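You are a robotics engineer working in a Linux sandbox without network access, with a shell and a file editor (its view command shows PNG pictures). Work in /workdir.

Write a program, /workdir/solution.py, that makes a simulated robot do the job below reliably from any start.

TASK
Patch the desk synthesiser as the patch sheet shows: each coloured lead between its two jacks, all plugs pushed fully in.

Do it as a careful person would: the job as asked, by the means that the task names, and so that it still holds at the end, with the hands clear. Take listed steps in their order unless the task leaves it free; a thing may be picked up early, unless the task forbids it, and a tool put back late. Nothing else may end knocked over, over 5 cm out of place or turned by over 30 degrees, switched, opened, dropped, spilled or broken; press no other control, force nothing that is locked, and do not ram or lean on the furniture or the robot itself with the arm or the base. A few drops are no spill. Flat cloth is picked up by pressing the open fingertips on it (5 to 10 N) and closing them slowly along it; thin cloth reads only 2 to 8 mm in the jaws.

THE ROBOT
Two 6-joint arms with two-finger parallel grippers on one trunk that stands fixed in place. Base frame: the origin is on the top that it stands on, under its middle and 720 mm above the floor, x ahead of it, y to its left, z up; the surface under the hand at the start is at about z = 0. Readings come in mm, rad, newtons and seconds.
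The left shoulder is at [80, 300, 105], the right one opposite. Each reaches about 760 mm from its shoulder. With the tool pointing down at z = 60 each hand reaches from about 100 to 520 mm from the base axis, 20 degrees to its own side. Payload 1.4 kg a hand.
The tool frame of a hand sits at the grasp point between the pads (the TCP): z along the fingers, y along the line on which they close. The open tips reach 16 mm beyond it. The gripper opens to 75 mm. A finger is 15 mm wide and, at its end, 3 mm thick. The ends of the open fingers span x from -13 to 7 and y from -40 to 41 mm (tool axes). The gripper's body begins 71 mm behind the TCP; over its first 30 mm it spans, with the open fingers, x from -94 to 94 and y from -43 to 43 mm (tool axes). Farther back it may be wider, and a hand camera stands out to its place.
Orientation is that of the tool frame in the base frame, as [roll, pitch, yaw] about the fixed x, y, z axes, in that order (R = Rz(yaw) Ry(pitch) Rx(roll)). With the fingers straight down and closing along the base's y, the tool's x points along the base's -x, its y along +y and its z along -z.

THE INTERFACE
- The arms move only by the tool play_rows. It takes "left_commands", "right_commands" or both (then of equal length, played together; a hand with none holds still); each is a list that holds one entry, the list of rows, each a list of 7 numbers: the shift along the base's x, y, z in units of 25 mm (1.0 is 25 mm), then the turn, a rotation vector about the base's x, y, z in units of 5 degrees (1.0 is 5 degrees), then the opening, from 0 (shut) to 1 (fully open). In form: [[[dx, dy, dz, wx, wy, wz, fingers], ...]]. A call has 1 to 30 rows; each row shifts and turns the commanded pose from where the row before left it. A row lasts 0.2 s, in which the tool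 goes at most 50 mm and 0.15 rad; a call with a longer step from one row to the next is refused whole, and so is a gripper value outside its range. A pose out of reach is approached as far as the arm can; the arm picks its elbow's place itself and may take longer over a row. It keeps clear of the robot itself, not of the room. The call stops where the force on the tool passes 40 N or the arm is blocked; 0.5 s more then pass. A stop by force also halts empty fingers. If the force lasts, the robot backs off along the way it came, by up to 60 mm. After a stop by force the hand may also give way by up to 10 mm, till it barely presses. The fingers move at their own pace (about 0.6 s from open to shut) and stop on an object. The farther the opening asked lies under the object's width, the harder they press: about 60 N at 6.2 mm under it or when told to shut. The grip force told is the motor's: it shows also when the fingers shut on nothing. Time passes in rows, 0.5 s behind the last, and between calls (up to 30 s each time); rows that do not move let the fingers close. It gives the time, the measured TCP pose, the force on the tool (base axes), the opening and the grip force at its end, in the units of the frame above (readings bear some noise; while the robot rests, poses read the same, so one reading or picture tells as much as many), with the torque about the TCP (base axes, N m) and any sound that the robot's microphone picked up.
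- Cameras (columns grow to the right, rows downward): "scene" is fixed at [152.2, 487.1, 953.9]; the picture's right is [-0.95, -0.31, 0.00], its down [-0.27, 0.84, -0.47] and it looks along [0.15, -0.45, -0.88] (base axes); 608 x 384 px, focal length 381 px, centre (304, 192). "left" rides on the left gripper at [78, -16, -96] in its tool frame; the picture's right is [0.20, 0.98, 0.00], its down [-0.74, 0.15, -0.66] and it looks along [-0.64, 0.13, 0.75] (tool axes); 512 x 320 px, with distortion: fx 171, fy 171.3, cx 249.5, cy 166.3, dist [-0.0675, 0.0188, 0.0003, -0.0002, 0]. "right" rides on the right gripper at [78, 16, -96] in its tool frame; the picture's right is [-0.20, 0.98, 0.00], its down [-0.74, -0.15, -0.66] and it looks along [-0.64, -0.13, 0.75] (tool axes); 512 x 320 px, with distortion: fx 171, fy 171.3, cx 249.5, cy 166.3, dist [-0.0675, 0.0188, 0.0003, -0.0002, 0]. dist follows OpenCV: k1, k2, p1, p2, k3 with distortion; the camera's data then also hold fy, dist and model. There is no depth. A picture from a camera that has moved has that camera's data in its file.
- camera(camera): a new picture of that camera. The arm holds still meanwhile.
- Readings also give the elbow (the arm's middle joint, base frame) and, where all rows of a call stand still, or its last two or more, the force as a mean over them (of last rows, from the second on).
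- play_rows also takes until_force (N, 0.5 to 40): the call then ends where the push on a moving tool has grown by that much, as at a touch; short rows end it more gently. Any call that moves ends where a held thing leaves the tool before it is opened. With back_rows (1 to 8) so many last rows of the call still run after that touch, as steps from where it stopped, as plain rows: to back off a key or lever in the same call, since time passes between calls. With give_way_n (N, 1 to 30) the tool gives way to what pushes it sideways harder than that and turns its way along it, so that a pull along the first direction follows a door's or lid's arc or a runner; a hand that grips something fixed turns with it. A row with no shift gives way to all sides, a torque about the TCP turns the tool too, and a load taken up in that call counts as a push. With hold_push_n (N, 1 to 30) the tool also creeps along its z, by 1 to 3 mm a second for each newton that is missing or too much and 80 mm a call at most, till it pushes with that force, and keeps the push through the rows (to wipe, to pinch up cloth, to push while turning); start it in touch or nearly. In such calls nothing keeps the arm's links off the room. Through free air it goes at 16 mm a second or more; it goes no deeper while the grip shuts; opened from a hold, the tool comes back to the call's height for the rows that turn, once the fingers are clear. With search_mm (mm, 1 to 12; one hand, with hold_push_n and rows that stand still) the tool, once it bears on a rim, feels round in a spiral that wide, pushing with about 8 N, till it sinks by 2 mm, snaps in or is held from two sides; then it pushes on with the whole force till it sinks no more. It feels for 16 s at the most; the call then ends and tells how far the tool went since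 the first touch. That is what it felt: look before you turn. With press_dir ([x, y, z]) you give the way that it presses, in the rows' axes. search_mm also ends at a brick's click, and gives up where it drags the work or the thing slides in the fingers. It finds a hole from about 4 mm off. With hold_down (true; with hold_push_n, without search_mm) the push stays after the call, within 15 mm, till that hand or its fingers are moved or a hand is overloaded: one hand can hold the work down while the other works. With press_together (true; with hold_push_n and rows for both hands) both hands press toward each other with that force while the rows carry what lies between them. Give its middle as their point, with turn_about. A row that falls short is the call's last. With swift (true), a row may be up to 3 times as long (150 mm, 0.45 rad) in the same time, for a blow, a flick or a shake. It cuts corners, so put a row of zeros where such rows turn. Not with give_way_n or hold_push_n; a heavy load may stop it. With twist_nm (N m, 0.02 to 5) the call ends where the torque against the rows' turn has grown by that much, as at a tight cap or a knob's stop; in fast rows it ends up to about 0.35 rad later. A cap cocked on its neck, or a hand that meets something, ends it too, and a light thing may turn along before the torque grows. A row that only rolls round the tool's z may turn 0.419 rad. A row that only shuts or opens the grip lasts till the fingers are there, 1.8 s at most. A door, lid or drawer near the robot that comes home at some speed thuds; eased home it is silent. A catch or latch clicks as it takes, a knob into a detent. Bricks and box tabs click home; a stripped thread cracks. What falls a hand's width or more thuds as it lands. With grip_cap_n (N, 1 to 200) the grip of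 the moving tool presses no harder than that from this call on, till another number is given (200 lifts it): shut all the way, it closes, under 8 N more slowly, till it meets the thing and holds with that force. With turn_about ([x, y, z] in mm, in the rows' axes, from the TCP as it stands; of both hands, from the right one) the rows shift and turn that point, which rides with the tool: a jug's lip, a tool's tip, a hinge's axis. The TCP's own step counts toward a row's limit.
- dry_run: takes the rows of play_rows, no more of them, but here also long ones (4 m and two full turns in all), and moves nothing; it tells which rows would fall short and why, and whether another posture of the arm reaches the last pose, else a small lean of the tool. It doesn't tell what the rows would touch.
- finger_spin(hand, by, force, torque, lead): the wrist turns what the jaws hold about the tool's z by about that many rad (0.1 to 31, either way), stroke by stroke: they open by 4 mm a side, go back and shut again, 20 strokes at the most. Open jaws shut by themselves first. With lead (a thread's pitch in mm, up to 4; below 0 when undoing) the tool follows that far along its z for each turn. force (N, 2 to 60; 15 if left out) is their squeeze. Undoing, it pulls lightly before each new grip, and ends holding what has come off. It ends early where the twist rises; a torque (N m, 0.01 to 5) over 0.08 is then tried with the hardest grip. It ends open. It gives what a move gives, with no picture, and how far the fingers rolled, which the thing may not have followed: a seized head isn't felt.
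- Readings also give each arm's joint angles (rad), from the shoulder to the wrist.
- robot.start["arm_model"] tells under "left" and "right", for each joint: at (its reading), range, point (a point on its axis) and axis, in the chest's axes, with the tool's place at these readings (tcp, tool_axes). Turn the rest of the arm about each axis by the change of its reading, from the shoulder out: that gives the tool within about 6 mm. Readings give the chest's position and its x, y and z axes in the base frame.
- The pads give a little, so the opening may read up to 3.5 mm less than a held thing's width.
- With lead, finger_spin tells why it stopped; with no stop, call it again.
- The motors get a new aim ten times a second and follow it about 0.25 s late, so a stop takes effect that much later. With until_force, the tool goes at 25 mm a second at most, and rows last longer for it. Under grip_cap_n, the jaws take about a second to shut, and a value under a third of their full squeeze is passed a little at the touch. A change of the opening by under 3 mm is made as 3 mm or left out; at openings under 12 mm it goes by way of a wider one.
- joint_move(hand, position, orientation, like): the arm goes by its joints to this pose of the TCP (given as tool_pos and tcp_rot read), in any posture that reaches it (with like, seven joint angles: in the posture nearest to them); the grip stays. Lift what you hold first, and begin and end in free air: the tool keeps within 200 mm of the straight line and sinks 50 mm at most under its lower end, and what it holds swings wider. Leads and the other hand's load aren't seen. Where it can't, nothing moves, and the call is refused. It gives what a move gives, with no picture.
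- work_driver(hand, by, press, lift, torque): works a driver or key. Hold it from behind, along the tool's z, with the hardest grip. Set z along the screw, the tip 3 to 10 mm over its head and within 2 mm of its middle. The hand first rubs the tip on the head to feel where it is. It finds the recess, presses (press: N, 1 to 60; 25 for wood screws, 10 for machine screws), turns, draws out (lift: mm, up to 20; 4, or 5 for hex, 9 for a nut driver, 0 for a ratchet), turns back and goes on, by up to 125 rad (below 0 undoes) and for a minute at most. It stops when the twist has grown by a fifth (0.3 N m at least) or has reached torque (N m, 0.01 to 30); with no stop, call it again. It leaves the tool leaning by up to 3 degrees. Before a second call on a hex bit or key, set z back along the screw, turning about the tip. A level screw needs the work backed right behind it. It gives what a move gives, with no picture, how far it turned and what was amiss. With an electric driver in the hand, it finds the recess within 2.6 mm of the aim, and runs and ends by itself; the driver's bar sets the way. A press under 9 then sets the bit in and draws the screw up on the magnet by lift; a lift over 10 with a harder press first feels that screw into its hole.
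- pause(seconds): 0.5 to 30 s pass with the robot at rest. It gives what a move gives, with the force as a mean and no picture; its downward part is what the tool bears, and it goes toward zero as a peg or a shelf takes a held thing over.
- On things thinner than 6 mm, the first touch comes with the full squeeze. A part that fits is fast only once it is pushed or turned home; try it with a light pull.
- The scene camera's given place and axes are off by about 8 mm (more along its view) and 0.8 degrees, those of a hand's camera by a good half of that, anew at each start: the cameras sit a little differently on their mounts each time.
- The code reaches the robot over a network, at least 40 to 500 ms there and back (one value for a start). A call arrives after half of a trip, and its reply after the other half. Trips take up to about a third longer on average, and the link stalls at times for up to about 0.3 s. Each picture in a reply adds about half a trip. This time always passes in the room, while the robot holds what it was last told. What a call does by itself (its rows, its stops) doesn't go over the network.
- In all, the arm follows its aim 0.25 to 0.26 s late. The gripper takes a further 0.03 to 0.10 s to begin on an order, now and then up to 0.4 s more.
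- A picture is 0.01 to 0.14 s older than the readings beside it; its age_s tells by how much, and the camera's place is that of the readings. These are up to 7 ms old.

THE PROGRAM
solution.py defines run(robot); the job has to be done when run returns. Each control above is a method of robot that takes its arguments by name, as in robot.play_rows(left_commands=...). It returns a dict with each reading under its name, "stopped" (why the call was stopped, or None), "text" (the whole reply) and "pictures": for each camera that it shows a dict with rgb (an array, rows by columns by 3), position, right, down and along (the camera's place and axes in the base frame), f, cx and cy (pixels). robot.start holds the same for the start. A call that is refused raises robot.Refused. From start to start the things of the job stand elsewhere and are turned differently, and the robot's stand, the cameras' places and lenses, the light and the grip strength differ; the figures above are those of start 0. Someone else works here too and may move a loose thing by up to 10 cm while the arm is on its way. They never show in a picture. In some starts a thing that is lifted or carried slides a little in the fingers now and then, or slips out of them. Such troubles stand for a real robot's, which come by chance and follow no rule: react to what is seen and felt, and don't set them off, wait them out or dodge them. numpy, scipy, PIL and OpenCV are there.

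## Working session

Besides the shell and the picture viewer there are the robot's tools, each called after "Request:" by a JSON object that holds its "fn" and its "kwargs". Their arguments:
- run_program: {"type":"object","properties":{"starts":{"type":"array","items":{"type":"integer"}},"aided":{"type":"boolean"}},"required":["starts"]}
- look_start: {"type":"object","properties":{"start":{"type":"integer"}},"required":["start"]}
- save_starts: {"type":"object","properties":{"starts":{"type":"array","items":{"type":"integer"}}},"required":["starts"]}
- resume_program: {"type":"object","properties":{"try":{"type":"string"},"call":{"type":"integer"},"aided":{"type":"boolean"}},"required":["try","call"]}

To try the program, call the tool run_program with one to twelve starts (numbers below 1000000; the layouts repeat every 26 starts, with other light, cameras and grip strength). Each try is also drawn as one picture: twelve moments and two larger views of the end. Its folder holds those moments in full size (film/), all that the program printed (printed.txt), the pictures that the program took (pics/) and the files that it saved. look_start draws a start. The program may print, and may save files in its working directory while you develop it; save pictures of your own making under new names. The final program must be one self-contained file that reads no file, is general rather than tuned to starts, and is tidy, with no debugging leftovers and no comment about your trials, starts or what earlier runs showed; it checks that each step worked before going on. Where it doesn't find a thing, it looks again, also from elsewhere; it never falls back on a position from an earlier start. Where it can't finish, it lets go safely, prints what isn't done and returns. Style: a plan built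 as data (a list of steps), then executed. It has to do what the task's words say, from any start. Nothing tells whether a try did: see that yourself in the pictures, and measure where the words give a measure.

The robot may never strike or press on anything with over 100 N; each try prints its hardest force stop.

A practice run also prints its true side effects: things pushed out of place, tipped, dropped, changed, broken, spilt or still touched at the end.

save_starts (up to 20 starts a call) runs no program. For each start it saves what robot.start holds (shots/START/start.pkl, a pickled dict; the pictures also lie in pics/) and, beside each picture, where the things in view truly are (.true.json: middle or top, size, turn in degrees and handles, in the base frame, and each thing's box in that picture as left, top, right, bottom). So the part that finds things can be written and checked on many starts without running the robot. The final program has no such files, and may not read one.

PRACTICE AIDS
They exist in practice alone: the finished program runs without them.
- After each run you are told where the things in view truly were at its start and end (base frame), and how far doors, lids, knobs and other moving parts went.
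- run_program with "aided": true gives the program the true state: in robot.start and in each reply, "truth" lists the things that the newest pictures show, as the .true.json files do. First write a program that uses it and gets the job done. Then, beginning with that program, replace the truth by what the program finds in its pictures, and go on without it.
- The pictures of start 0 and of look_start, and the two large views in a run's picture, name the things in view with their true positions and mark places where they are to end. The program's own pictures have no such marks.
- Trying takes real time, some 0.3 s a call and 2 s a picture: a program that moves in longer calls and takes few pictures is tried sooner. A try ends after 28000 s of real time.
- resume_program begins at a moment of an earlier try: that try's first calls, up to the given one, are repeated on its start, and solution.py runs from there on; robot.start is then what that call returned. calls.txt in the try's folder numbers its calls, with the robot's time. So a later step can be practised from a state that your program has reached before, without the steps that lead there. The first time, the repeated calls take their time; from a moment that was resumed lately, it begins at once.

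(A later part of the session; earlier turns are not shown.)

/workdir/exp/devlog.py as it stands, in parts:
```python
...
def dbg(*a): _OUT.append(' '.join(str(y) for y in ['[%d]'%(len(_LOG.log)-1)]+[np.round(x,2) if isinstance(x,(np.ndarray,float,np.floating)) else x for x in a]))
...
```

Request:
{"fn": "run_program", "kwargs": {"starts": [7,24,6,1,5,9,10,12,18,21,22,23], "aided": true}}

```text
start 7: the program ran to its end; ended at 254 s after 111 calls; force stops 0; side effects: none; picture: runs/017_start7/film.png
truly, at the start (base frame, mm): red patch lead middle [206.0, 460.0, 3.0]; red plug middle [329.0, 475.0, 6.0], turned -92.0 degrees; red plug middle [328.0, 435.0, 6.0], turned -92.0 degrees; yellow patch lead middle [322.0, -218.0, 3.0]; yellow plug middle [428.0, -154.0, 6.0], turned -68.0 degrees; yellow plug middle [443.0, -191.0, 6.0], turned -68.0 degrees; blue patch lead middle [319.0, 357.0, 3.0]; blue plug middle [429.0, 416.0, 6.0], turned -71.0 degrees; blue plug middle [442.0, 378.0, 6.0], turned -71.0 degrees; green patch lead middle [345.0, -326.0, 3.0]; green plug middle [448.0, -257.0, 6.0], turned -65.0 degrees; green plug middle [464.0, -293.0, 6.0], turned -65.0 degrees; orange patch lead middle [376.0, -403.0, 3.0]; orange plug middle [488.0, -348.0, 6.0], turned -73.0 degrees; orange plug middle [499.0, -386.0, 6.0], turned -73.0 degrees; desk synthesiser middle [351.0, 106.0, 36.0], turned -87.0 degrees
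truly, at the end (base frame, mm): red patch lead middle [206.0, 460.0, 3.0]; red plug middle [329.0, 475.0, 6.0], turned -92.0 degrees; red plug middle [328.0, 435.0, 6.0], turned -92.0 degrees; yellow patch lead middle [176.0, 110.0, 22.0]; yellow plug middle [223.0, 245.0, 6.0], turned 176.0 degrees; yellow plug middle [277.0, 22.0, 30.0], turned -87.0 degrees; blue patch lead middle [319.0, 357.0, 3.0]; blue plug middle [429.0, 416.0, 6.0], turned -71.0 degrees; blue plug middle [442.0, 378.0, 6.0], turned -71.0 degrees; green patch lead middle [345.0, -326.0, 3.0]; green plug middle [448.0, -257.0, 6.0], turned -65.0 degrees; green plug middle [464.0, -293.0, 6.0], turned -65.0 degrees; orange patch lead middle [376.0, -403.0, 3.0]; orange plug middle [488.0, -348.0, 6.0], turned -73.0 degrees; orange plug middle [499.0, -386.0, 6.0], turned -73.0 degrees; desk synthesiser middle [351.0, 106.0, 36.0], turned -87.0 degrees
the right hand can't reach [220. 241. 105.]
blue lead into OSCILLATOR RAMP: the right hand can't reach [220. 241. 105.]
blue lead into OSCILLATOR RAMP: the right hand can't reach [220. 241. 105.]
blue lead into OSCILLATOR RAMP: the right hand can't reach [220. 241. 105.]
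blue lead into FILTER IN: the right hand can't reach [220. 241. 105.]
blue lead into FILTER IN: the right hand can't reach [220. 241. 105.]
blue lead into FILTER IN: the right hand can't reach [220. 241. 105.]
green lead into AMPLIFIER IN: the right hand can't reach [220. 241. 105.]
green lead into AMPLIFIER IN: the right hand can't reach [220. 241. 105.]
green lead into AMPLIFIER IN: the right hand can't reach [220. 241. 105.]
green lead into FILTER OUT: the right hand can't reach [220. 241. 105.]
green lead into FILTER OUT: the right hand can't reach [220. 241. 105.]
green lead into FILTER OUT: the right hand can't reach [220. 241. 105.]
orange lead into AMPLIFIER LEVEL: the right hand can't reach [220. 241. 105.]
orange lead into AMPLIFIER LEVEL: the right hand can't reach [220. 241. 105.]
orange lead into AMPLIFIER LEVEL: the right hand can't reach [220. 241. 105.]
orange lead into ENVELOPE OUT: the right hand can't reach [220. 241. 105.]
orange lead into ENVELOPE OUT: the right hand can't reach [220. 241. 105.]
orange lead into ENVELOPE OUT: the right hand can't reach [220. 241. 105.]
yellow lead into SEQUENCER GATE: the right hand can't reach [220. 241. 105.]
yellow lead into SEQUENCER GATE: the right hand can't reach [220. 241. 105.]
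yellow lead into SEQUENCER GATE: the right hand can't reach [220. 241. 105.]
check all plugs: the right hand can't reach [220. 241. 105.]
check all plugs: the right hand can't reach [220. 241. 105.]
check all plugs: the right hand can't reach [220. 241. 105.]
clear the left hand: the right hand can't reach [220. 241. 105.]
clear the left hand: the right hand can't reach [220. 241. 105.]
clear the left hand: the right hand can't reach [220. 241. 105.]
clear the right hand: the right hand can't reach [220. 241. 105.]
clear the right hand: the right hand can't reach [220. 241. 105.]
clear the right hand: the right hand can't reach [220. 241. 105.]
Not done: red lead into SEQUENCER PITCH; red lead into OSCILLATOR PITCH; blue lead into OSCILLATOR RAMP; blue lead into FILTER IN; green lead into AMPLIFIER IN; green lead into FILTER OUT; orange lead into AMPLIFIER LEVEL; orange lead into ENVELOPE OUT; yellow lead into SEQUENCER GATE
calls 112 real 500 s cpu 64

start 24: the program ran to its end; ended at 675 s after 299 calls; force stops 0; side effects: none; picture: runs/017_start24/film.png
truly, at the start (base frame, mm): red patch lead middle [457.0, 283.0, 38.0]; red plug middle [539.0, 359.0, 6.0], turned -59.0 degrees; red plug middle [561.0, 324.0, 6.0], turned -59.0 degrees; yellow patch lead middle [216.0, -291.0, 3.0]; yellow plug middle [315.0, -217.0, 6.0], turned -62.0 degrees; yellow plug middle [334.0, -252.0, 6.0], turned -62.0 degrees; blue patch lead middle [337.0, 367.0, 3.0]; blue plug middle [460.0, 380.0, 6.0], turned -93.0 degrees; blue plug middle [458.0, 340.0, 6.0], turned -93.0 degrees; green patch lead middle [328.0, -284.0, 6.0]; green plug middle [451.0, -285.0, 6.0], turned -101.0 degrees; green plug middle [443.0, -324.0, 6.0], turned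 -101.0 degrees; orange patch lead middle [380.0, -447.0, 3.0]; orange plug middle [484.0, -379.0, 6.0], turned -66.0 degrees; orange plug middle [500.0, -416.0, 6.0], turned -66.0 degrees; desk synthesiser middle [419.0, 57.0, 36.0], turned -87.0 degrees
truly, at the end (base frame, mm): red patch lead middle [289.0, 148.0, 40.0]; red plug middle [338.0, 231.0, 30.0], turned -88.0 degrees; red plug middle [341.0, 167.0, 30.0], turned -88.0 degrees; yellow patch lead middle [243.0, 64.0, 17.0]; yellow plug middle [348.0, -24.0, 30.0], turned -88.0 degrees; yellow plug middle [308.0, 202.0, 8.0], turned -34.0 degrees; blue patch lead middle [227.0, 98.0, 15.0]; blue plug middle [342.0, 135.0, 30.0], turned -87.0 degrees; blue plug middle [344.0, 72.0, 30.0], turned -89.0 degrees; green patch lead middle [239.0, -48.0, 16.0]; green plug middle [350.0, -88.0, 30.0], turned -88.0 degrees; green plug middle [347.0, 7.0, 30.0], turned -88.0 degrees; orange patch lead middle [234.0, -97.0, 15.0]; orange plug middle [351.0, -120.0, 30.0], turned -88.0 degrees; orange plug middle [349.0, -57.0, 30.0], turned -88.0 degrees; desk synthesiser middle [424.0, 58.0, 36.0], turned -88.0 degrees
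yellow lead into SEQUENCER GATE: the panel doesn't show
yellow lead into SEQUENCER GATE: the fingers closed to 0.0 mm, not on the yellow plug
yellow lead into SEQUENCER GATE: the right hand can't reach [309. 198. 105.]
check all plugs: the right hand can't reach [309. 198. 105.]
check all plugs: the right hand can't reach [309. 198. 105.]
check all plugs: the right hand can't reach [309. 198. 105.]
yellow lead into SEQUENCER GATE: the right hand can't reach [309. 198. 105.]
yellow lead into SEQUENCER GATE: the right hand can't reach [309. 198. 105.]
yellow lead into SEQUENCER GATE: the right hand can't reach [309. 198. 105.]
check all plugs: the right hand can't reach [309. 198. 105.]
check all plugs: the right hand can't reach [309. 198. 105.]
check all plugs: the right hand can't reach [309. 198. 105.]
yellow lead into SEQUENCER GATE: the right hand can't reach [309. 198. 105.]
yellow lead into SEQUENCER GATE: the right hand can't reach [309. 198. 105.]
yellow lead into SEQUENCER GATE: the right hand can't reach [309. 198. 105.]
check all plugs: the right hand can't reach [309. 198. 105.]
check all plugs: the right hand can't reach [309. 198. 105.]
check all plugs: the right hand can't reach [309. 198. 105.]
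clear the left hand: the right hand can't reach [309. 198. 105.]
clear the left hand: the right hand can't reach [309. 198. 105.]
clear the left hand: the right hand can't reach [309. 198. 105.]
clear the right hand: the right hand can't reach [309. 198. 105.]
clear the right hand: the right hand can't reach [309. 198. 105.]
clear the right hand: the right hand can't reach [309. 198. 105.]
Not done: yellow lead into SEQUENCER GATE
calls 300 real 1208 s cpu 79

start 6: the program ran to its end; ended at 693 s after 384 calls; force stops 0; side effects: none; picture: runs/017_start6/film.png
truly, at the start (base frame, mm): red patch lead middle [372.0, 446.0, 3.0]; red plug middle [491.0, 482.0, 6.0], turned -82.0 degrees; red plug middle [496.0, 443.0, 6.0], turned -82.0 degrees; yellow patch lead middle [282.0, -177.0, 3.0]; yellow plug middle [404.0, -153.0, 6.0], turned -88.0 degrees; yellow plug middle [405.0, -193.0, 6.0], turned -88.0 degrees; blue patch lead middle [316.0, 313.0, 3.0]; blue plug middle [412.0, 386.0, 6.0], turned -53.0 degrees; blue plug middle [436.0, 354.0, 6.0], turned -53.0 degrees; green patch lead middle [226.0, -250.0, 3.0]; green plug middle [350.0, -234.0, 6.0], turned -92.0 degrees; green plug middle [348.0, -274.0, 6.0], turned -92.0 degrees; orange patch lead middle [396.0, -353.0, 3.0]; orange plug middle [510.0, -305.0, 6.0], turned -76.0 degrees; orange plug middle [519.0, -343.0, 6.0], turned -76.0 degrees; desk synthesiser middle [410.0, 94.0, 36.0], turned -84.0 degrees
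truly, at the end (base frame, mm): red patch lead middle [202.0, 234.0, 16.0]; red plug middle [314.0, 261.0, 30.0], turned -84.0 degrees; red plug middle [321.0, 197.0, 30.0], turned -85.0 degrees; yellow patch lead middle [249.0, 109.0, 15.0]; yellow plug middle [317.0, 229.0, 30.0], turned -83.0 degrees; yellow plug middle [339.0, 6.0, 30.0], turned -85.0 degrees; blue patch lead middle [210.0, 131.0, 21.0]; blue plug middle [324.0, 165.0, 30.0], turned -83.0 degrees; blue plug middle [331.0, 102.0, 30.0], turned -84.0 degrees; green patch lead middle [232.0, -25.0, 18.0]; green plug middle [337.0, 38.0, 30.0], turned -83.0 degrees; green plug middle [347.0, -57.0, 30.0], turned -85.0 degrees; orange patch lead middle [231.0, -68.0, 22.0]; orange plug middle [344.0, -26.0, 30.0], turned 96.0 degrees; orange plug middle [351.0, -89.0, 30.0], turned -84.0 degrees; desk synthesiser middle [411.0, 94.0, 36.0], turned -84.0 degrees
The synthesiser is patched.
calls 385 real 1308 s cpu 87

start 1: the program ran to its end; ended at 2810 s after 1812 calls; force stops 5, the hardest at 45 N; side effects: none; picture: runs/017_start1/film.png
truly, at the start (base frame, mm): red patch lead middle [388.0, 319.0, 3.0]; red plug middle [511.0, 302.0, 6.0], turned -107.0 degrees; red plug middle [500.0, 264.0, 6.0], turned -107.0 degrees; yellow patch lead middle [212.0, -389.0, 3.0]; yellow plug middle [302.0, -303.0, 6.0], turned -55.0 degrees; yellow plug middle [324.0, -336.0, 6.0], turned -55.0 degrees; blue patch lead middle [257.0, 205.0, 3.0]; blue plug middle [381.0, 201.0, 6.0], turned -102.0 degrees; blue plug middle [373.0, 161.0, 6.0], turned -102.0 degrees; green patch lead middle [375.0, -436.0, 5.0]; green plug middle [466.0, -353.0, 6.0], turned -55.0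 degrees; green plug middle [489.0, -386.0, 6.0], turned -56.0 degrees; orange patch lead middle [377.0, -484.0, 3.0]; orange plug middle [501.0, -462.0, 6.0], turned -84.0 degrees; orange plug middle [497.0, -502.0, 6.0], turned -92.0 degrees; diffuser block middle [400.0, 423.0, 53.0], turned -90.0 degrees
truly, at the end (base frame, mm): red patch lead middle [285.0, 77.0, 14.0]; red plug middle [397.0, 28.0, 30.0], turned -98.0 degrees; red plug middle [404.0, 91.0, 30.0], turned -98.0 degrees; yellow patch lead middle [307.0, -40.0, 15.0]; yellow plug middle [401.0, 59.0, 30.0], turned -98.0 degrees; yellow plug middle [368.0, -162.0, 30.0], turned -99.0 degrees; blue patch lead middle [261.0, -64.0, 11.0]; blue plug middle [363.0, -128.0, 7.0], turned -127.0 degrees; blue plug middle [382.0, -67.0, 30.0], turned -98.0 degrees; green patch lead middle [249.0, -168.0, 18.0]; green plug middle [366.0, -131.0, 29.0], turned 85.0 degrees; green plug middle [359.0, -226.0, 30.0], turned 82.0 degrees; orange patch lead middle [225.0, -242.0, 8.0]; orange plug middle [333.0, -224.0, 6.0], turned -103.0 degrees; orange plug middle [356.0, -258.0, 30.0], turned -98.0 degrees; diffuser block middle [400.0, 423.0, 53.0], turned -90.0 degrees
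 was found that a hand can take
red lead into SEQUENCER PITCH: no red plug was found that a hand can take
red lead into SEQUENCER PITCH: no red plug was found that a hand can take
orange lead into AMPLIFIER LEVEL: the orange plug didn't go into AMPLIFIER LEVEL
orange lead into AMPLIFIER LEVEL: the orange plug didn't go into AMPLIFIER LEVEL
orange lead into AMPLIFIER LEVEL: the orange plug didn't go into AMPLIFIER LEVEL
orange lead into ENVELOPE OUT: the orange plug didn't go into ENVELOPE OUT
orange lead into ENVELOPE OUT: the orange plug didn't go into ENVELOPE OUT
orange lead into ENVELOPE OUT: the orange plug didn't go into ENVELOPE OUT
green lead into FILTER OUT: the right arm was stopped: stopped in row 4 (right hand): the force on the tool passed its limit at 45 N (the readings are from after the stop); the commanded pose is now the measured one
green lead into FILTER OUT: no green plug was found that a hand can take
green lead into FILTER OUT: no green plug was found that a hand can take
blue lead into OSCILLATOR RAMP: the right arm fell short of [357. -69.  68.]
blue lead into OSCILLATOR RAMP: the right arm fell short of [364. -63. 105.]
blue lead into OSCILLATOR RAMP: the left arm fell short of [355. -65.  65.]
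check all plugs: the left arm fell short of [358. -63. 105.]
green lead into FILTER OUT: no green plug was found that a hand can take
green lead into FILTER OUT: no green plug was found that a hand can take
green lead into FILTER OUT: no green plug was found that a hand can take
red lead into SEQUENCER PITCH: no red plug was found that a hand can take
red lead into SEQUENCER PITCH: no red plug was found that a hand can take
red lead into SEQUENCER PITCH: no red plug was found that a hand can take
orange lead into AMPLIFIER LEVEL: the fingers closed to 0.0 mm, not on the orange plug
orange lead into ENVELOPE OUT: the right arm fell short of [ 339. -232.   60.]
orange lead into ENVELOPE OUT: the right arm fell short of [ 336. -228.  105.]
orange lead into ENVELOPE OUT: the right arm fell short of [ 327. -226.   60.]
blue lead into OSCILLATOR RAMP: the right arm fell short of [ 324. -225.  105.]
blue lead into OSCILLATOR RAMP: the right arm fell short of [ 344. -143.   73.]
blue lead into OSCILLATOR RAMP: the right arm fell short of [ 340. -146.  105.]
Not done: green lead into FILTER OUT; red lead into SEQUENCER PITCH; yellow lead into ENVELOPE GATE; blue lead into OSCILLATOR RAMP; orange lead into ENVELOPE OUT
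calls 1813 real 4074 s cpu 410

start 5: the program ran to its end; ended at 834 s after 399 calls; force stops 0; side effects: none; picture: runs/017_start5/film.png
truly, at the start (base frame, mm): red patch lead middle [327.0, 302.0, 3.0]; red plug middle [417.0, 384.0, 6.0], turned -62.0 degrees; red plug middle [442.0, 352.0, 6.0], turned -56.0 degrees; yellow patch lead middle [244.0, -253.0, 3.0]; yellow plug middle [367.0, -263.0, 6.0], turned -104.0 degrees; yellow plug middle [358.0, -302.0, 6.0], turned -104.0 degrees; blue patch lead middle [293.0, 305.0, 5.0]; blue plug middle [418.0, 298.0, 6.0], turned -99.0 degrees; blue plug middle [407.0, 262.0, 6.0], turned -104.0 degrees; green patch lead middle [335.0, -373.0, 3.0]; green plug middle [450.0, -328.0, 6.0], turned -78.0 degrees; green plug middle [458.0, -367.0, 6.0], turned -77.0 degrees; orange patch lead middle [441.0, -383.0, 4.0]; orange plug middle [562.0, -355.0, 6.0], turned -88.0 degrees; orange plug middle [564.0, -395.0, 6.0], turned -88.0 degrees; diffuser block middle [400.0, 523.0, 53.0], turned -90.0 degrees
truly, at the end (base frame, mm): red patch lead middle [234.0, 151.0, 19.0]; red plug middle [353.0, 173.0, 30.0], turned -94.0 degrees; red plug middle [347.0, 110.0, 30.0], turned -95.0 degrees; yellow patch lead middle [284.0, 33.0, 14.0]; yellow plug middle [350.0, 141.0, 30.0], turned -95.0 degrees; yellow plug middle [329.0, -81.0, 30.0], turned -95.0 degrees; blue patch lead middle [243.0, 94.0, 14.0]; blue plug middle [344.0, 78.0, 30.0], turned -95.0 degrees; blue plug middle [339.0, 14.0, 30.0], turned -96.0 degrees; green patch lead middle [249.0, -119.0, 23.0]; green plug middle [325.0, -145.0, 30.0], turned -95.0 degrees; green plug middle [333.0, -50.0, 30.0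], turned -94.0 degrees; orange patch lead middle [209.0, -145.0, 14.0]; orange plug middle [322.0, -177.0, 30.0], turned -95.0 degrees; orange plug middle [327.0, -113.0, 30.0], turned -95.0 degrees; diffuser block middle [400.0, 523.0, 53.0], turned -90.0 degrees
orange lead into ENVELOPE OUT: the right arm was stopped: stopped in row 15 (right hand): the held thing left the tool; the commanded pose is now the measured one
orange lead into ENVELOPE OUT: the fingers closed to 2.3 mm, not on the orange plug
orange lead into ENVELOPE OUT: the right arm was stopped: stopped in row 6 (right hand): the held thing left the tool; the commanded pose is now the measured one
The synthesiser is patched.
calls 400 real 1718 s cpu 87

start 9: the program ran to its end; ended at 2037 s after 1131 calls; force stops 3, the hardest at 44 N; side effects: none; picture: runs/017_start9/film.png
truly, at the start (base frame, mm): red patch lead middle [252.0, 201.0, 3.0]; red plug middle [344.0, 284.0, 6.0], turned -57.0 degrees; red plug middle [365.0, 250.0, 6.0], turned -57.0 degrees; yellow patch lead middle [238.0, -334.0, 3.0]; yellow plug middle [360.0, -359.0, 6.0], turned -111.0 degrees; yellow plug middle [345.0, -397.0, 6.0], turned -111.0 degrees; blue patch lead middle [313.0, 240.0, 7.0]; blue plug middle [433.0, 214.0, 6.0], turned -112.0 degrees; blue plug middle [418.0, 177.0, 6.0], turned -112.0 degrees; green patch lead middle [307.0, -492.0, 3.0]; green plug middle [422.0, -445.0, 6.0], turned -77.0 degrees; green plug middle [431.0, -484.0, 6.0], turned -77.0 degrees; orange patch lead middle [287.0, -606.0, 3.0]; orange plug middle [395.0, -546.0, 6.0], turned -70.0 degrees; orange plug middle [409.0, -583.0, 6.0], turned -70.0 degrees; diffuser block middle [350.0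, 423.0, 53.0], turned -90.0 degrees
truly, at the end (base frame, mm): red patch lead middle [190.0, 121.0, 14.0]; red plug middle [313.0, 129.0, 30.0], turned -109.0 degrees; red plug middle [292.0, 69.0, 30.0], turned -110.0 degrees; yellow patch lead middle [189.0, 20.0, 15.0]; yellow plug middle [302.0, 99.0, 30.0], turned -109.0 degrees; yellow plug middle [228.0, -111.0, 30.0], turned -110.0 degrees; blue patch lead middle [160.0, 40.0, 25.0]; blue plug middle [281.0, 39.0, 30.0], turned -109.0 degrees; blue plug middle [260.0, -21.0, 30.0], turned 70.0 degrees; green patch lead middle [118.0, -87.0, 16.0]; green plug middle [238.0, -82.0, 30.0], turned -109.0 degrees; green plug middle [204.0, -171.0, 30.0], turned -110.0 degrees; orange patch lead middle [92.0, -107.0, 13.0]; orange plug middle [210.0, -139.0, 28.0], turned 75.0 degrees; orange plug middle [194.0, -169.0, 6.0], turned 56.0 degrees; diffuser block middle [350.0, 499.0, 53.0], turned -91.0 degrees
TER OUT: the right arm fell short of [ 296. -241.  105.]
orange lead into AMPLIFIER LEVEL: the panel doesn't show
orange lead into AMPLIFIER LEVEL: the panel doesn't show
orange lead into AMPLIFIER LEVEL: the panel doesn't show
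orange lead into ENVELOPE OUT: the right arm was stopped: stopped in row 23 (right hand): the arm was blocked; the commanded pose is now the measured one
orange lead into ENVELOPE OUT: the right arm fell short of [ 284. -237.   66.]
orange lead into ENVELOPE OUT: the right arm fell short of [ 289. -234.  105.]
green lead into AMPLIFIER IN: the green plug didn't go into AMPLIFIER IN
green lead into AMPLIFIER IN: the green plug didn't go into AMPLIFIER IN
green lead into AMPLIFIER IN: the left hand can't reach [ 252. -227.  120.]
orange lead into ENVELOPE OUT: the left hand can't reach [ 250. -229.  120.]
orange lead into ENVELOPE OUT: the fingers closed to 13.1 mm, not on the orange plug
orange lead into ENVELOPE OUT: the right arm was stopped: stopped in row 7 (right hand): the force on the tool passed its limit at 44 N (the readings are from after the stop); the commanded pose is now the measured one
orange lead into AMPLIFIER LEVEL: the right arm fell short of [ 264. -218.   67.]
orange lead into AMPLIFIER LEVEL: the right arm fell short of [ 262. -219.  105.]
orange lead into AMPLIFIER LEVEL: the right arm fell short of [ 247. -212.   61.]
check all plugs: the right arm fell short of [ 248. -208.  105.]
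green lead into AMPLIFIER IN: no green plug was found that a hand can take
green lead into AMPLIFIER IN: no green plug was found that a hand can take
green lead into AMPLIFIER IN: no green plug was found that a hand can take
orange lead into ENVELOPE OUT: the right arm fell short of [ 226. -201.   61.]
orange lead into ENVELOPE OUT: the right arm fell short of [ 226. -198.  105.]
orange lead into ENVELOPE OUT: the right arm fell short of [ 208. -187.   61.]
orange lead into AMPLIFIER LEVEL: the right arm fell short of [ 207. -184.  105.]
orange lead into AMPLIFIER LEVEL: the left arm was stopped: stopped in row 5 (left hand): the force on the tool passed its limit at 40 N (the readings are from after the stop); the commanded pose is now the measured one
orange lead into AMPLIFIER LEVEL: the right arm fell short of [ 194. -174.   61.]
check all plugs: the right arm fell short of [ 191. -169.  105.]
Not done: orange lead into AMPLIFIER LEVEL; orange lead into ENVELOPE OUT; green lead into AMPLIFIER IN
calls 1132 real 2985 s cpu 260

start 10: the program ran to its end; ended at 5051 s after 3132 calls; force stops 9, the hardest at 44 N; side effects: none; picture: runs/017_start10/film.png
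truly, at the start (base frame, mm): red patch lead middle [426.0, 441.0, 3.0]; red plug middle [530.0, 503.0, 6.0], turned -69.0 degrees; red plug middle [544.0, 466.0, 6.0], turned -69.0 degrees; yellow patch lead middle [400.0, -270.0, 6.0]; yellow plug middle [494.0, -190.0, 6.0], turned -60.0 degrees; yellow plug middle [514.0, -224.0, 6.0], turned -60.0 degrees; blue patch lead middle [219.0, 427.0, 3.0]; blue plug middle [341.0, 407.0, 6.0], turned -109.0 degrees; blue plug middle [328.0, 369.0, 6.0], turned -109.0 degrees; green patch lead middle [260.0, -184.0, 3.0]; green plug middle [377.0, -227.0, 6.0], turned -120.0 degrees; green plug middle [357.0, -262.0, 6.0], turned -120.0 degrees; orange patch lead middle [344.0, -395.0, 3.0]; orange plug middle [465.0, -368.0, 6.0], turned -87.0 degrees; orange plug middle [467.0, -408.0, 6.0], turned -87.0 degrees; desk synthesiser middle [409.0, 102.0, 36.0], turned -100.0 degrees
truly, at the end (base frame, mm): red patch lead middle [241.0, 256.0, 24.0]; red plug middle [355.0, 289.0, 29.0], turned -97.0 degrees; red plug middle [350.0, 227.0, 30.0], turned 73.0 degrees; yellow patch lead middle [254.0, 162.0, 21.0]; yellow plug middle [357.0, 257.0, 30.0], turned 80.0 degrees; yellow plug middle [317.0, 37.0, 30.0], turned -101.0 degrees; blue patch lead middle [220.0, 217.0, 18.0]; blue plug middle [333.0, 197.0, 6.0], turned -108.0 degrees; blue plug middle [344.0, 195.0, 30.0], turned 70.0 degrees; green patch lead middle [205.0, 41.0, 20.0]; green plug middle [323.0, 68.0, 30.0], turned -100.0 degrees; green plug middle [306.0, -26.0, 30.0], turned -101.0 degrees; orange patch lead middle [192.0, -5.0, 18.0]; orange plug middle [312.0, 6.0, 30.0], turned 80.0 degrees; orange plug middle [300.0, -57.0, 30.0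], turned -101.0 degrees; desk synthesiser middle [409.0, 102.0, 36.0], turned -100.0 degrees
one
blue lead into FILTER IN: the fingers closed to 1.4 mm, not on the blue plug
blue lead into FILTER IN: the left arm was stopped: stopped in row 7 (left hand): the force on the tool passed its limit at 43 N (the readings are from after the stop); the commanded pose is now the measured one
blue lead into FILTER IN: the left arm was stopped: stopped in row 1 (left hand): the force on the tool passed its limit at 40 N (the readings are from after the stop); the commanded pose is now the measured one
yellow lead into SEQUENCER GATE: the right arm fell short of [282.  71.  71.]
yellow lead into SEQUENCER GATE: the yellow plug didn't go into SEQUENCER GATE
yellow lead into SEQUENCER GATE: the left arm fell short of [504. 419. 140.]
red lead into SEQUENCER PITCH: no red plug was found that a hand can take
red lead into SEQUENCER PITCH: no red plug was found that a hand can take
red lead into SEQUENCER PITCH: no red plug was found that a hand can take
red lead into OSCILLATOR PITCH: no red plug was found that a hand can take
red lead into OSCILLATOR PITCH: no red plug was found that a hand can take
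red lead into OSCILLATOR PITCH: no red plug was found that a hand can take
red lead into SEQUENCER PITCH: no red plug was found that a hand can take
red lead into SEQUENCER PITCH: no red plug was found that a hand can take
red lead into SEQUENCER PITCH: the right arm fell short of [ 271. -199.  140.]
red lead into OSCILLATOR PITCH: no red plug was found that a hand can take
red lead into OSCILLATOR PITCH: no red plug was found that a hand can take
red lead into OSCILLATOR PITCH: no red plug was found that a hand can take
yellow lead into SEQUENCER GATE: the yellow plug didn't go into SEQUENCER GATE
yellow lead into SEQUENCER GATE: the right arm fell short of [254. 201.  71.]
yellow lead into SEQUENCER GATE: the yellow plug didn't go into SEQUENCER GATE
blue lead into OSCILLATOR RAMP: the fingers closed to 2.0 mm, not on the blue plug
blue lead into OSCILLATOR RAMP: the blue plug didn't go into OSCILLATOR RAMP
blue lead into OSCILLATOR RAMP: the blue plug didn't go into OSCILLATOR RAMP
blue lead into FILTER IN: the blue plug didn't go into FILTER IN
blue lead into FILTER IN: the blue plug didn't go into FILTER IN
blue lead into FILTER IN: the blue plug didn't go into FILTER IN
Not done: red lead into SEQUENCER PITCH; red lead into OSCILLATOR PITCH; yellow lead into SEQUENCER GATE; blue lead into OSCILLATOR RAMP; blue lead into FILTER IN
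calls 3133 real 6723 s cpu 881

start 12: the program ran to its end; ended at 1171 s after 669 calls; force stops 0; side effects: none; picture: runs/017_start12/film.png
truly, at the start (base frame, mm): red patch lead middle [433.0, 398.0, 3.0]; red plug middle [542.0, 456.0, 6.0], turned -71.0 degrees; red plug middle [555.0, 419.0, 6.0], turned -71.0 degrees; yellow patch lead middle [383.0, -314.0, 3.0]; yellow plug middle [489.0, -250.0, 6.0], turned -68.0 degrees; yellow plug middle [504.0, -287.0, 6.0], turned -68.0 degrees; blue patch lead middle [185.0, 195.0, 3.0]; blue plug middle [289.0, 262.0, 6.0], turned -66.0 degrees; blue plug middle [305.0, 225.0, 6.0], turned -66.0 degrees; green patch lead middle [394.0, -386.0, 3.0]; green plug middle [506.0, -333.0, 6.0], turned -74.0 degrees; green plug middle [517.0, -371.0, 6.0], turned -74.0 degrees; orange patch lead middle [262.0, -388.0, 3.0]; orange plug middle [385.0, -397.0, 6.0], turned -105.0 degrees; orange plug middle [375.0, -437.0, 6.0], turned -103.0 degrees; desk synthesiser middle [422.0, 48.0, 36.0], turned -89.0 degrees
truly, at the end (base frame, mm): red patch lead middle [235.0, 168.0, 14.0]; red plug middle [356.0, 146.0, 30.0], turned -81.0 degrees; red plug middle [345.0, 209.0, 30.0], turned -81.0 degrees; yellow patch lead middle [292.0, 56.0, 19.0]; yellow plug middle [350.0, 177.0, 30.0], turned -80.0 degrees; yellow plug middle [386.0, -43.0, 30.0], turned -82.0 degrees; blue patch lead middle [252.0, 68.0, 13.0]; blue plug middle [361.0, 114.0, 30.0], turned -80.0 degrees; blue plug middle [371.0, 52.0, 30.0], turned -81.0 degrees; green patch lead middle [357.0, -70.0, 27.0]; green plug middle [396.0, -106.0, 30.0], turned -81.0 degrees; green plug middle [381.0, -12.0, 30.0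], turned -81.0 degrees; orange patch lead middle [275.0, -126.0, 15.0]; orange plug middle [388.0, -75.0, 30.0], turned -81.0 degrees; orange plug middle [401.0, -138.0, 30.0], turned -81.0 degrees; diffuser block middle [324.0, 573.0, 28.0], turned -94.0 degrees
orange lead into AMPLIFIER LEVEL: the panel doesn't show
orange lead into ENVELOPE OUT: the right arm was stopped: stopped in row 8 (right hand): the arm was blocked; the commanded pose is now the measured one
orange lead into ENVELOPE OUT: no orange plug was found that a hand can take
orange lead into ENVELOPE OUT: no orange plug was found that a hand can take
orange lead into ENVELOPE OUT: no orange plug was found that a hand can take
orange lead into ENVELOPE OUT: no orange plug was found that a hand can take
orange lead into ENVELOPE OUT: no orange plug was found that a hand can take
orange lead into ENVELOPE OUT: no orange plug was found that a hand can take
orange lead into ENVELOPE OUT: no orange plug was found that a hand can take
orange lead into ENVELOPE OUT: no orange plug was found that a hand can take
Not done: yellow lead into ENVELOPE GATE; orange lead into ENVELOPE OUT
calls 670 real 1992 s cpu 167

start 18: the program ran to its end; ended at 561 s after 270 calls; force stops 0; side effects: none; picture: runs/017_start18/film.png
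truly, at the start (base frame, mm): red patch lead middle [237.0, 341.0, 3.0]; red plug middle [355.0, 303.0, 6.0], turned -117.0 degrees; red plug middle [337.0, 267.0, 6.0], turned -117.0 degrees; yellow patch lead middle [307.0, -356.0, 3.0]; yellow plug middle [423.0, -313.0, 6.0], turned -79.0 degrees; yellow plug middle [431.0, -352.0, 6.0], turned -79.0 degrees; blue patch lead middle [352.0, 254.0, 3.0]; blue plug middle [470.0, 287.0, 6.0], turned -117.0 degrees; blue plug middle [453.0, 251.0, 6.0], turned -117.0 degrees; green patch lead middle [397.0, -444.0, 3.0]; green plug middle [501.0, -377.0, 6.0], turned -66.0 degrees; green plug middle [517.0, -414.0, 6.0], turned -66.0 degrees; orange patch lead middle [220.0, -479.0, 3.0]; orange plug middle [341.0, -504.0, 6.0], turned -111.0 degrees; orange plug middle [327.0, -541.0, 6.0], turned -111.0 degrees; diffuser block middle [400.0, 473.0, 53.0], turned -90.0 degrees
truly, at the end (base frame, mm): red patch lead middle [224.0, 99.0, 15.0]; red plug middle [342.0, 119.0, 30.0], turned -95.0 degrees; red plug middle [336.0, 56.0, 30.0], turned -95.0 degrees; yellow patch lead middle [238.0, -18.0, 21.0]; yellow plug middle [319.0, -135.0, 30.0], turned -95.0 degrees; yellow plug middle [339.0, 87.0, 30.0], turned -94.0 degrees; blue patch lead middle [224.0, -35.0, 13.0]; blue plug middle [333.0, 24.0, 30.0], turned -95.0 degrees; blue plug middle [327.0, -40.0, 30.0], turned -95.0 degrees; green patch lead middle [204.0, -144.0, 20.0]; green plug middle [321.0, -104.0, 30.0], turned 85.0 degrees; green plug middle [313.0, -199.0, 30.0], turned -96.0 degrees; orange patch lead middle [196.0, -187.0, 22.0]; orange plug middle [316.0, -167.0, 30.0], turned 86.0 degrees; orange plug middle [309.0, -231.0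, 30.0], turned -96.0 degrees; diffuser block middle [400.0, 473.0, 53.0], turned -90.0 degrees
The synthesiser is patched.
calls 271 real 1096 s cpu 74

start 21: the program ran to its end; ended at 2661 s after 1295 calls; force stops 4, the hardest at 42 N; side effects: none; picture: runs/017_start21/film.png
truly, at the start (base frame, mm): red patch lead middle [327.0, 270.0, 3.0]; red plug middle [416.0, 356.0, 6.0], turned -56.0 degrees; red plug middle [440.0, 323.0, 6.0], turned -56.0 degrees; yellow patch lead middle [256.0, -312.0, 3.0]; yellow plug middle [379.0, -306.0, 6.0], turned -97.0 degrees; yellow plug middle [375.0, -346.0, 6.0], turned -97.0 degrees; blue patch lead middle [291.0, 228.0, 3.0]; blue plug middle [409.0, 265.0, 6.0], turned -77.0 degrees; blue plug middle [416.0, 224.0, 6.0], turned -83.0 degrees; green patch lead middle [266.0, -411.0, 3.0]; green plug middle [388.0, -386.0, 6.0], turned -88.0 degrees; green plug middle [390.0, -426.0, 6.0], turned -88.0 degrees; orange patch lead middle [174.0, -528.0, 3.0]; orange plug middle [287.0, -476.0, 6.0], turned -74.0 degrees; orange plug middle [297.0, -514.0, 6.0], turned -74.0 degrees; diffuser block middle [350.0, 473.0, 53.0], turned -90.0 degrees
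truly, at the end (base frame, mm): red patch lead middle [192.0, 82.0, 15.0]; red plug middle [307.0, 118.0, 30.0], turned -88.0 degrees; red plug middle [308.0, 55.0, 30.0], turned -89.0 degrees; yellow patch lead middle [232.0, -25.0, 17.0]; yellow plug middle [307.0, 86.0, 30.0], turned -88.0 degrees; blue patch lead middle [211.0, 38.0, 23.0]; blue plug middle [308.0, 22.0, 30.0], turned -88.0 degrees; blue plug middle [310.0, -41.0, 30.0], turned 89.0 degrees; green patch lead middle [181.0, -219.0, 17.0]; green plug middle [284.0, -192.0, 10.0], turned -52.0 degrees; green plug middle [310.0, -202.0, 30.0], turned -89.0 degrees; orange patch lead middle [186.0, -243.0, 13.0]; orange plug middle [300.0, -233.0, 6.0], turned -101.0 degrees; orange plug middle [312.0, -233.0, 30.0], turned -89.0 degrees; desk synthesiser middle [389.0, -56.0, 36.0], turned -89.0 degrees; patch sheet middle [594.0, -77.0, 133.0], turned -90.0 degrees
't reach [ 156. -221.  120.]
orange lead into ENVELOPE OUT: the left hand can't reach [ 156. -221.  105.]
orange lead into ENVELOPE OUT: the left hand can't reach [ 156. -221.  105.]
green lead into AMPLIFIER IN: the left hand can't reach [ 156. -221.  105.]
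green lead into AMPLIFIER IN: the left hand can't reach [ 156. -221.  105.]
green lead into AMPLIFIER IN: the left hand can't reach [ 156. -221.  105.]
green lead into FILTER OUT: the left hand can't reach [ 156. -221.  105.]
green lead into FILTER OUT: the left hand can't reach [ 156. -221.  105.]
green lead into FILTER OUT: the left hand can't reach [ 156. -221.  105.]
check all plugs: the left hand can't reach [ 156. -221.  105.]
check all plugs: the left hand can't reach [ 156. -221.  105.]
check all plugs: the left hand can't reach [ 156. -221.  105.]
orange lead into AMPLIFIER LEVEL: the left hand can't reach [ 156. -221.  105.]
orange lead into AMPLIFIER LEVEL: the left hand can't reach [ 156. -221.  105.]
orange lead into AMPLIFIER LEVEL: the left hand can't reach [ 156. -221.  105.]
orange lead into ENVELOPE OUT: the left hand can't reach [ 156. -221.  105.]
orange lead into ENVELOPE OUT: the left hand can't reach [ 156. -221.  105.]
orange lead into ENVELOPE OUT: the left hand can't reach [ 156. -221.  105.]
green lead into AMPLIFIER IN: the left hand can't reach [ 156. -221.  105.]
green lead into AMPLIFIER IN: the left hand can't reach [ 156. -221.  105.]
green lead into AMPLIFIER IN: the left hand can't reach [ 156. -221.  105.]
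green lead into FILTER OUT: the left hand can't reach [ 156. -221.  105.]
green lead into FILTER OUT: the left hand can't reach [ 156. -221.  105.]
green lead into FILTER OUT: the left hand can't reach [ 156. -221.  105.]
check all plugs: the left hand can't reach [ 156. -221.  105.]
check all plugs: the left hand can't reach [ 156. -221.  105.]
check all plugs: the left hand can't reach [ 156. -221.  105.]
clear the left hand: the left hand can't reach [ 156. -221.  105.]
clear the left hand: the left hand can't reach [ 156. -221.  105.]
clear the left hand: the left hand can't reach [ 156. -221.  105.]
clear the right hand: the left hand can't reach [ 156. -221.  105.]
clear the right hand: the left hand can't reach [ 156. -221.  105.]
clear the right hand: the left hand can't reach [ 156. -221.  105.]
Not done: orange lead into AMPLIFIER LEVEL; orange lead into ENVELOPE OUT; green lead into AMPLIFIER IN; green lead into FILTER OUT
calls 1296 real 3645 s cpu 360

start 22: the program ran to its end; ended at 2239 s after 1041 calls; force stops 6, the hardest at 47 N; side effects: none; picture: runs/017_start22/film.png
truly, at the start (base frame, mm): red patch lead middle [253.0, 369.0, 4.0]; red plug middle [376.0, 388.0, 6.0], turned -88.0 degrees; red plug middle [374.0, 351.0, 6.0], turned -100.0 degrees; yellow patch lead middle [320.0, -283.0, 3.0]; yellow plug middle [443.0, -268.0, 6.0], turned -92.0 degrees; yellow plug middle [442.0, -308.0, 6.0], turned -92.0 degrees; blue patch lead middle [295.0, 351.0, 4.0]; blue plug middle [407.0, 292.0, 6.0], turned -126.0 degrees; blue plug middle [380.0, 264.0, 6.0], turned -128.0 degrees; green patch lead middle [196.0, -380.0, 3.0]; green plug middle [315.0, -345.0, 6.0], turned -83.0 degrees; green plug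 middle [320.0, -385.0, 6.0], turned -83.0 degrees; orange patch lead middle [167.0, -451.0, 3.0]; orange plug middle [289.0, -430.0, 6.0], turned -90.0 degrees; orange plug middle [290.0, -470.0, 6.0], turned -90.0 degrees; diffuser block middle [350.0, 523.0, 53.0], turned -90.0 degrees
truly, at the end (base frame, mm): red patch lead middle [190.0, 161.0, 11.0]; red plug middle [302.0, 138.0, 7.0], turned -100.0 degrees; red plug middle [315.0, 178.0, 30.0], turned -88.0 degrees; yellow patch lead middle [228.0, 32.0, 15.0]; yellow plug middle [321.0, -77.0, 30.0], turned -89.0 degrees; yellow plug middle [315.0, 146.0, 30.0], turned -88.0 degrees; blue patch lead middle [218.0, 149.0, 9.0]; blue plug middle [318.0, 82.0, 30.0], turned -89.0 degrees; blue plug middle [310.0, 232.0, 6.0], turned -23.0 degrees; green patch lead middle [211.0, -95.0, 18.0]; green plug middle [321.0, -46.0, 30.0], turned -88.0 degrees; green plug middle [324.0, -141.0, 30.0], turned -89.0 degrees; orange patch lead middle [207.0, -138.0, 22.0]; orange plug middle [323.0, -110.0, 30.0], turned 92.0 degrees; orange plug middle [324.0, -173.0, 30.0], turned -89.0 degrees; desk synthesiser middle [399.0, 4.0, 36.0], turned -89.0 degrees
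the left arm was stopped: stopped in row 7 (left hand): the force on the tool passed its limit at 41 N (the readings are from after the stop); the commanded pose is now the measured one
red lead into OSCILLATOR PITCH: the right arm fell short of [282. 159.  61.]
red lead into OSCILLATOR PITCH: the right arm fell short of [283. 147. 105.]
blue lead into FILTER IN: the left arm was stopped: stopped in row 9 (left hand): the force on the tool passed its limit at 40 N (the readings are from after the stop); the commanded pose is now the measured one
blue lead into FILTER IN: the left arm was stopped: stopped in row 8 (left hand): the force on the tool passed its limit at 47 N (the readings are from after the stop); the commanded pose is now the measured one
blue lead into FILTER IN: the left arm was stopped: stopped in row 7 (left hand): the force on the tool passed its limit at 46 N (the readings are from after the stop); the commanded pose is now the measured one
red lead into OSCILLATOR PITCH: the right arm fell short of [297. 156.  60.]
red lead into OSCILLATOR PITCH: the right hand can't reach [299. 150. 105.]
red lead into OSCILLATOR PITCH: the right hand can't reach [299. 150. 105.]
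check all plugs: the right hand can't reach [299. 150. 105.]
check all plugs: the right hand can't reach [299. 150. 105.]
check all plugs: the right hand can't reach [299. 150. 105.]
blue lead into FILTER IN: the right hand can't reach [299. 150. 105.]
blue lead into FILTER IN: the right hand can't reach [299. 150. 105.]
blue lead into FILTER IN: the right hand can't reach [299. 150. 105.]
red lead into OSCILLATOR PITCH: the right hand can't reach [299. 150. 105.]
red lead into OSCILLATOR PITCH: the right hand can't reach [299. 150. 105.]
red lead into OSCILLATOR PITCH: the right hand can't reach [299. 150. 105.]
check all plugs: the right hand can't reach [299. 150. 105.]
check all plugs: the right hand can't reach [299. 150. 105.]
check all plugs: the right hand can't reach [299. 150. 105.]
clear the left hand: the right hand can't reach [299. 150. 105.]
clear the left hand: the right hand can't reach [299. 150. 105.]
clear the left hand: the right hand can't reach [299. 150. 105.]
clear the right hand: the right hand can't reach [299. 150. 105.]
clear the right hand: the right hand can't reach [299. 150. 105.]
clear the right hand: the right hand can't reach [299. 150. 105.]
Not done: blue lead into FILTER IN; red lead into OSCILLATOR PITCH
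calls 1042 real 2936 s cpu 279

start 23: the program ran to its end; ended at 515 s after 281 calls; force stops 0; side effects: none; picture: runs/017_start23/film.png
truly, at the start (base frame, mm): red patch lead middle [423.0, 227.0, 3.0]; red plug middle [545.0, 234.0, 6.0], turned -94.0 degrees; yellow patch lead middle [216.0, -351.0, 3.0]; yellow plug middle [340.0, -357.0, 6.0], turned -102.0 degrees; yellow plug middle [331.0, -396.0, 6.0], turned -102.0 degrees; blue patch lead middle [309.0, 252.0, 3.0]; blue plug middle [425.0, 208.0, 6.0], turned -120.0 degrees; blue plug middle [405.0, 174.0, 6.0], turned -120.0 degrees; green patch lead middle [364.0, -394.0, 3.0]; green plug middle [487.0, -377.0, 6.0], turned -91.0 degrees; green plug middle [486.0, -417.0, 6.0], turned -91.0 degrees; orange patch lead middle [387.0, -537.0, 3.0]; orange plug middle [509.0, -511.0, 6.0], turned -88.0 degrees; orange plug middle [510.0, -551.0, 6.0], turned -88.0 degrees; diffuser block middle [400.0, 423.0, 53.0], turned -90.0 degrees; diffuser block middle [324.0, 423.0, 28.0], turned -94.0 degrees
truly, at the end (base frame, mm): red patch lead middle [239.0, 71.0, 21.0]; red plug middle [357.0, 81.0, 30.0], turned -98.0 degrees; red plug middle [347.0, 19.0, 30.0], turned 81.0 degrees; yellow patch lead middle [251.0, -92.0, 25.0]; yellow plug middle [321.0, -172.0, 30.0], turned -98.0 degrees; yellow plug middle [353.0, 50.0, 30.0], turned -98.0 degrees; blue patch lead middle [224.0, -24.0, 14.0]; blue plug middle [334.0, -77.0, 30.0], turned -98.0 degrees; blue plug middle [344.0, -13.0, 30.0], turned -98.0 degrees; green patch lead middle [218.0, -190.0, 16.0]; green plug middle [325.0, -140.0, 30.0], turned 82.0 degrees; green plug middle [312.0, -235.0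, 30.0], turned -99.0 degrees; orange patch lead middle [218.0, -177.0, 14.0]; orange plug middle [307.0, -266.0, 30.0], turned -99.0 degrees; orange plug middle [316.0, -203.0, 30.0], turned -98.0 degrees; diffuser block middle [400.0, 423.0, 53.0], turned -90.0 degrees
The synthesiser is patched.
calls 282 real 1060 s cpu 74
```

```bash
cd /workdir && cat > exp/first.sh <<'E'
#!/bin/bash
# first.sh run from to
awk -v a=$2 -v b=$3 '{n=substr($1,2,length($1)-2)+0; if(n>=a&&n<=b) print}' /workdir/runs/$1/dbg.txt | grep -v -E "${4:- cal |aimed}" | sed -E 's/  +/ /g; s/\[ /[/g' | cut -c1-170
E
chmod +x exp/first.sh; for r in 1 9 10 12 21 22; do echo "== $r"; grep -n -E "PRINT|panel moved|lay |hoist" runs/017_start$r/dbg.txt | head -7 | cut -c1-170; done
```

```text
== 1
55:[99] PRINT orange lead into AMPLIFIER LEVEL: the right arm was stopped: stopped in row 22 (right hand): the arm was blocked; the commanded pose is now the measured one
64:[118] PRINT orange lead into AMPLIFIER LEVEL: the right arm was stopped: stopped in row 23 (right hand): the force on the tool passed its limit at 40 N (the readings a
75:[136] PRINT orange lead into AMPLIFIER LEVEL: the right arm was stopped: stopped in row 1 (right hand): the force on the tool passed its limit at 40 N (the readings ar
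81:[146] PRINT orange lead into ENVELOPE OUT: the right arm was stopped: stopped in row 5 (right hand): the force on the tool passed its limit at 43 N (the readings are f
85:[151] PRINT orange lead into ENVELOPE OUT: the right arm was stopped: stopped in row 9 (right hand): the force on the tool passed its limit at 40 N (the readings are f
93:[163] PRINT orange lead into ENVELOPE OUT: the right arm fell short of [ 339. -283.   66.]
95:[165] PRINT blue lead into OSCILLATOR RAMP: the right arm fell short of [ 341. -279.  105.]
== 9
62:[111] lay [407.52 238.74] 38.01
80:[152] PRINT green lead into AMPLIFIER IN: the right arm was stopped: stopped in row 22 (right hand): the arm was blocked; the commanded pose is now the measured one
89:[171] PRINT green lead into AMPLIFIER IN: the right arm was stopped: stopped in row 23 (right hand): the force on the tool passed its limit at 41 N (the readings are f
99:[191] PRINT green lead into AMPLIFIER IN: the right arm fell short of [ 281. -244.   42.]
101:[193] PRINT green lead into FILTER OUT: the right arm fell short of [ 296. -241.  105.]
119:[228] PRINT orange lead into AMPLIFIER LEVEL: the panel doesn't show
126:[243] PRINT orange lead into AMPLIFIER LEVEL: the panel doesn't show
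== 10
37:[67] PRINT blue lead into OSCILLATOR RAMP: the left arm was stopped: stopped in row 23 (left hand): the arm was blocked; the commanded pose is now the measured one
46:[85] PRINT blue lead into OSCILLATOR RAMP: the left arm fell short of [311. 200.  40.]
48:[87] PRINT blue lead into OSCILLATOR RAMP: the left arm fell short of [321. 200. 105.]
53:[94] PRINT blue lead into FILTER IN: the left arm was stopped: stopped in row 8 (left hand): the force on the tool passed its limit at 42 N (the readings are from afte
57:[100] PRINT blue lead into FILTER IN: the left arm was stopped: stopped in row 7 (left hand): the force on the tool passed its limit at 44 N (the readings are from aft
63:[108] PRINT blue lead into FILTER IN: the left arm was stopped: stopped in row 1 (left hand): the force on the tool passed its limit at 44 N (the readings are from aft
71:[127] PRINT red lead into SEQUENCER PITCH: the left arm was stopped: stopped in row 23 (left hand): the arm was blocked; the commanded pose is now the measured one
== 12
97:[155] lay [235.24  10.63] 120.36
182:[319] PRINT orange lead into AMPLIFIER LEVEL: the panel doesn't show
203:[358] panel moved [10.71 -1.85  2.2   0.01 -0.01  0.01] 0.36
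207:[361] PRINT orange lead into ENVELOPE OUT: the right arm was stopped: stopped in row 8 (right hand): the arm was blocked; the commanded pose is now the measured one
223:[396] PRINT orange lead into ENVELOPE OUT: no orange plug was found that a hand can take
239:[430] PRINT orange lead into ENVELOPE OUT: no orange plug was found that a hand can take
241:[432] panel moved [19.03 -7.76  0.41 -0.    0.    0.14] 0.51
== 21
41:[69] lay [ 254.33 -212.95] 6.26
87:[158] PRINT green lead into AMPLIFIER IN: the right arm was stopped: stopped in row 7 (right hand): the arm was blocked; the commanded pose is now the measured one
94:[171] panel moved [11.22 -4.32  0.4  -0.    0.    0.05] 0.58
105:[189] PRINT green lead into AMPLIFIER IN: the right arm was stopped: stopped in row 21 (right hand): the force on the tool passed its limit at 41 N (the readings are 
122:[219] PRINT green lead into AMPLIFIER IN: the right arm fell short of [ 289. -211.   67.]
124:[221] PRINT green lead into FILTER OUT: the right arm fell short of [ 297. -217.  105.]
135:[238] PRINT green lead into FILTER OUT: the fingers closed to 1.4 mm, not on the green plug
== 22
166:[324] PRINT blue lead into FILTER IN: the blue plug didn't go into FILTER IN
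244:[485] PRINT blue lead into FILTER IN: the right arm fell short of [ 452. -320.  140.]
374:[748] PRINT blue lead into FILTER IN: the blue plug didn't go into FILTER IN
440:[868] PRINT red lead into SEQUENCER PITCH: the left arm was stopped: stopped in row 21 (left hand): the arm was blocked; the commanded pose is now the measured one
449:[887] PRINT red lead into SEQUENCER PITCH: the left arm was stopped: stopped in row 20 (left hand): the force on the tool passed its limit at 41 N (the readings are f
458:[903] PRINT red lead into SEQUENCER PITCH: the left arm was stopped: stopped in row 7 (left hand): the force on the tool passed its limit at 43 N (the readings are fr
462:[908] PRINT red lead into OSCILLATOR PITCH: the left arm was stopped: stopped in row 7 (left hand): the force on the tool passed its limit at 41 N (the readings are f
```

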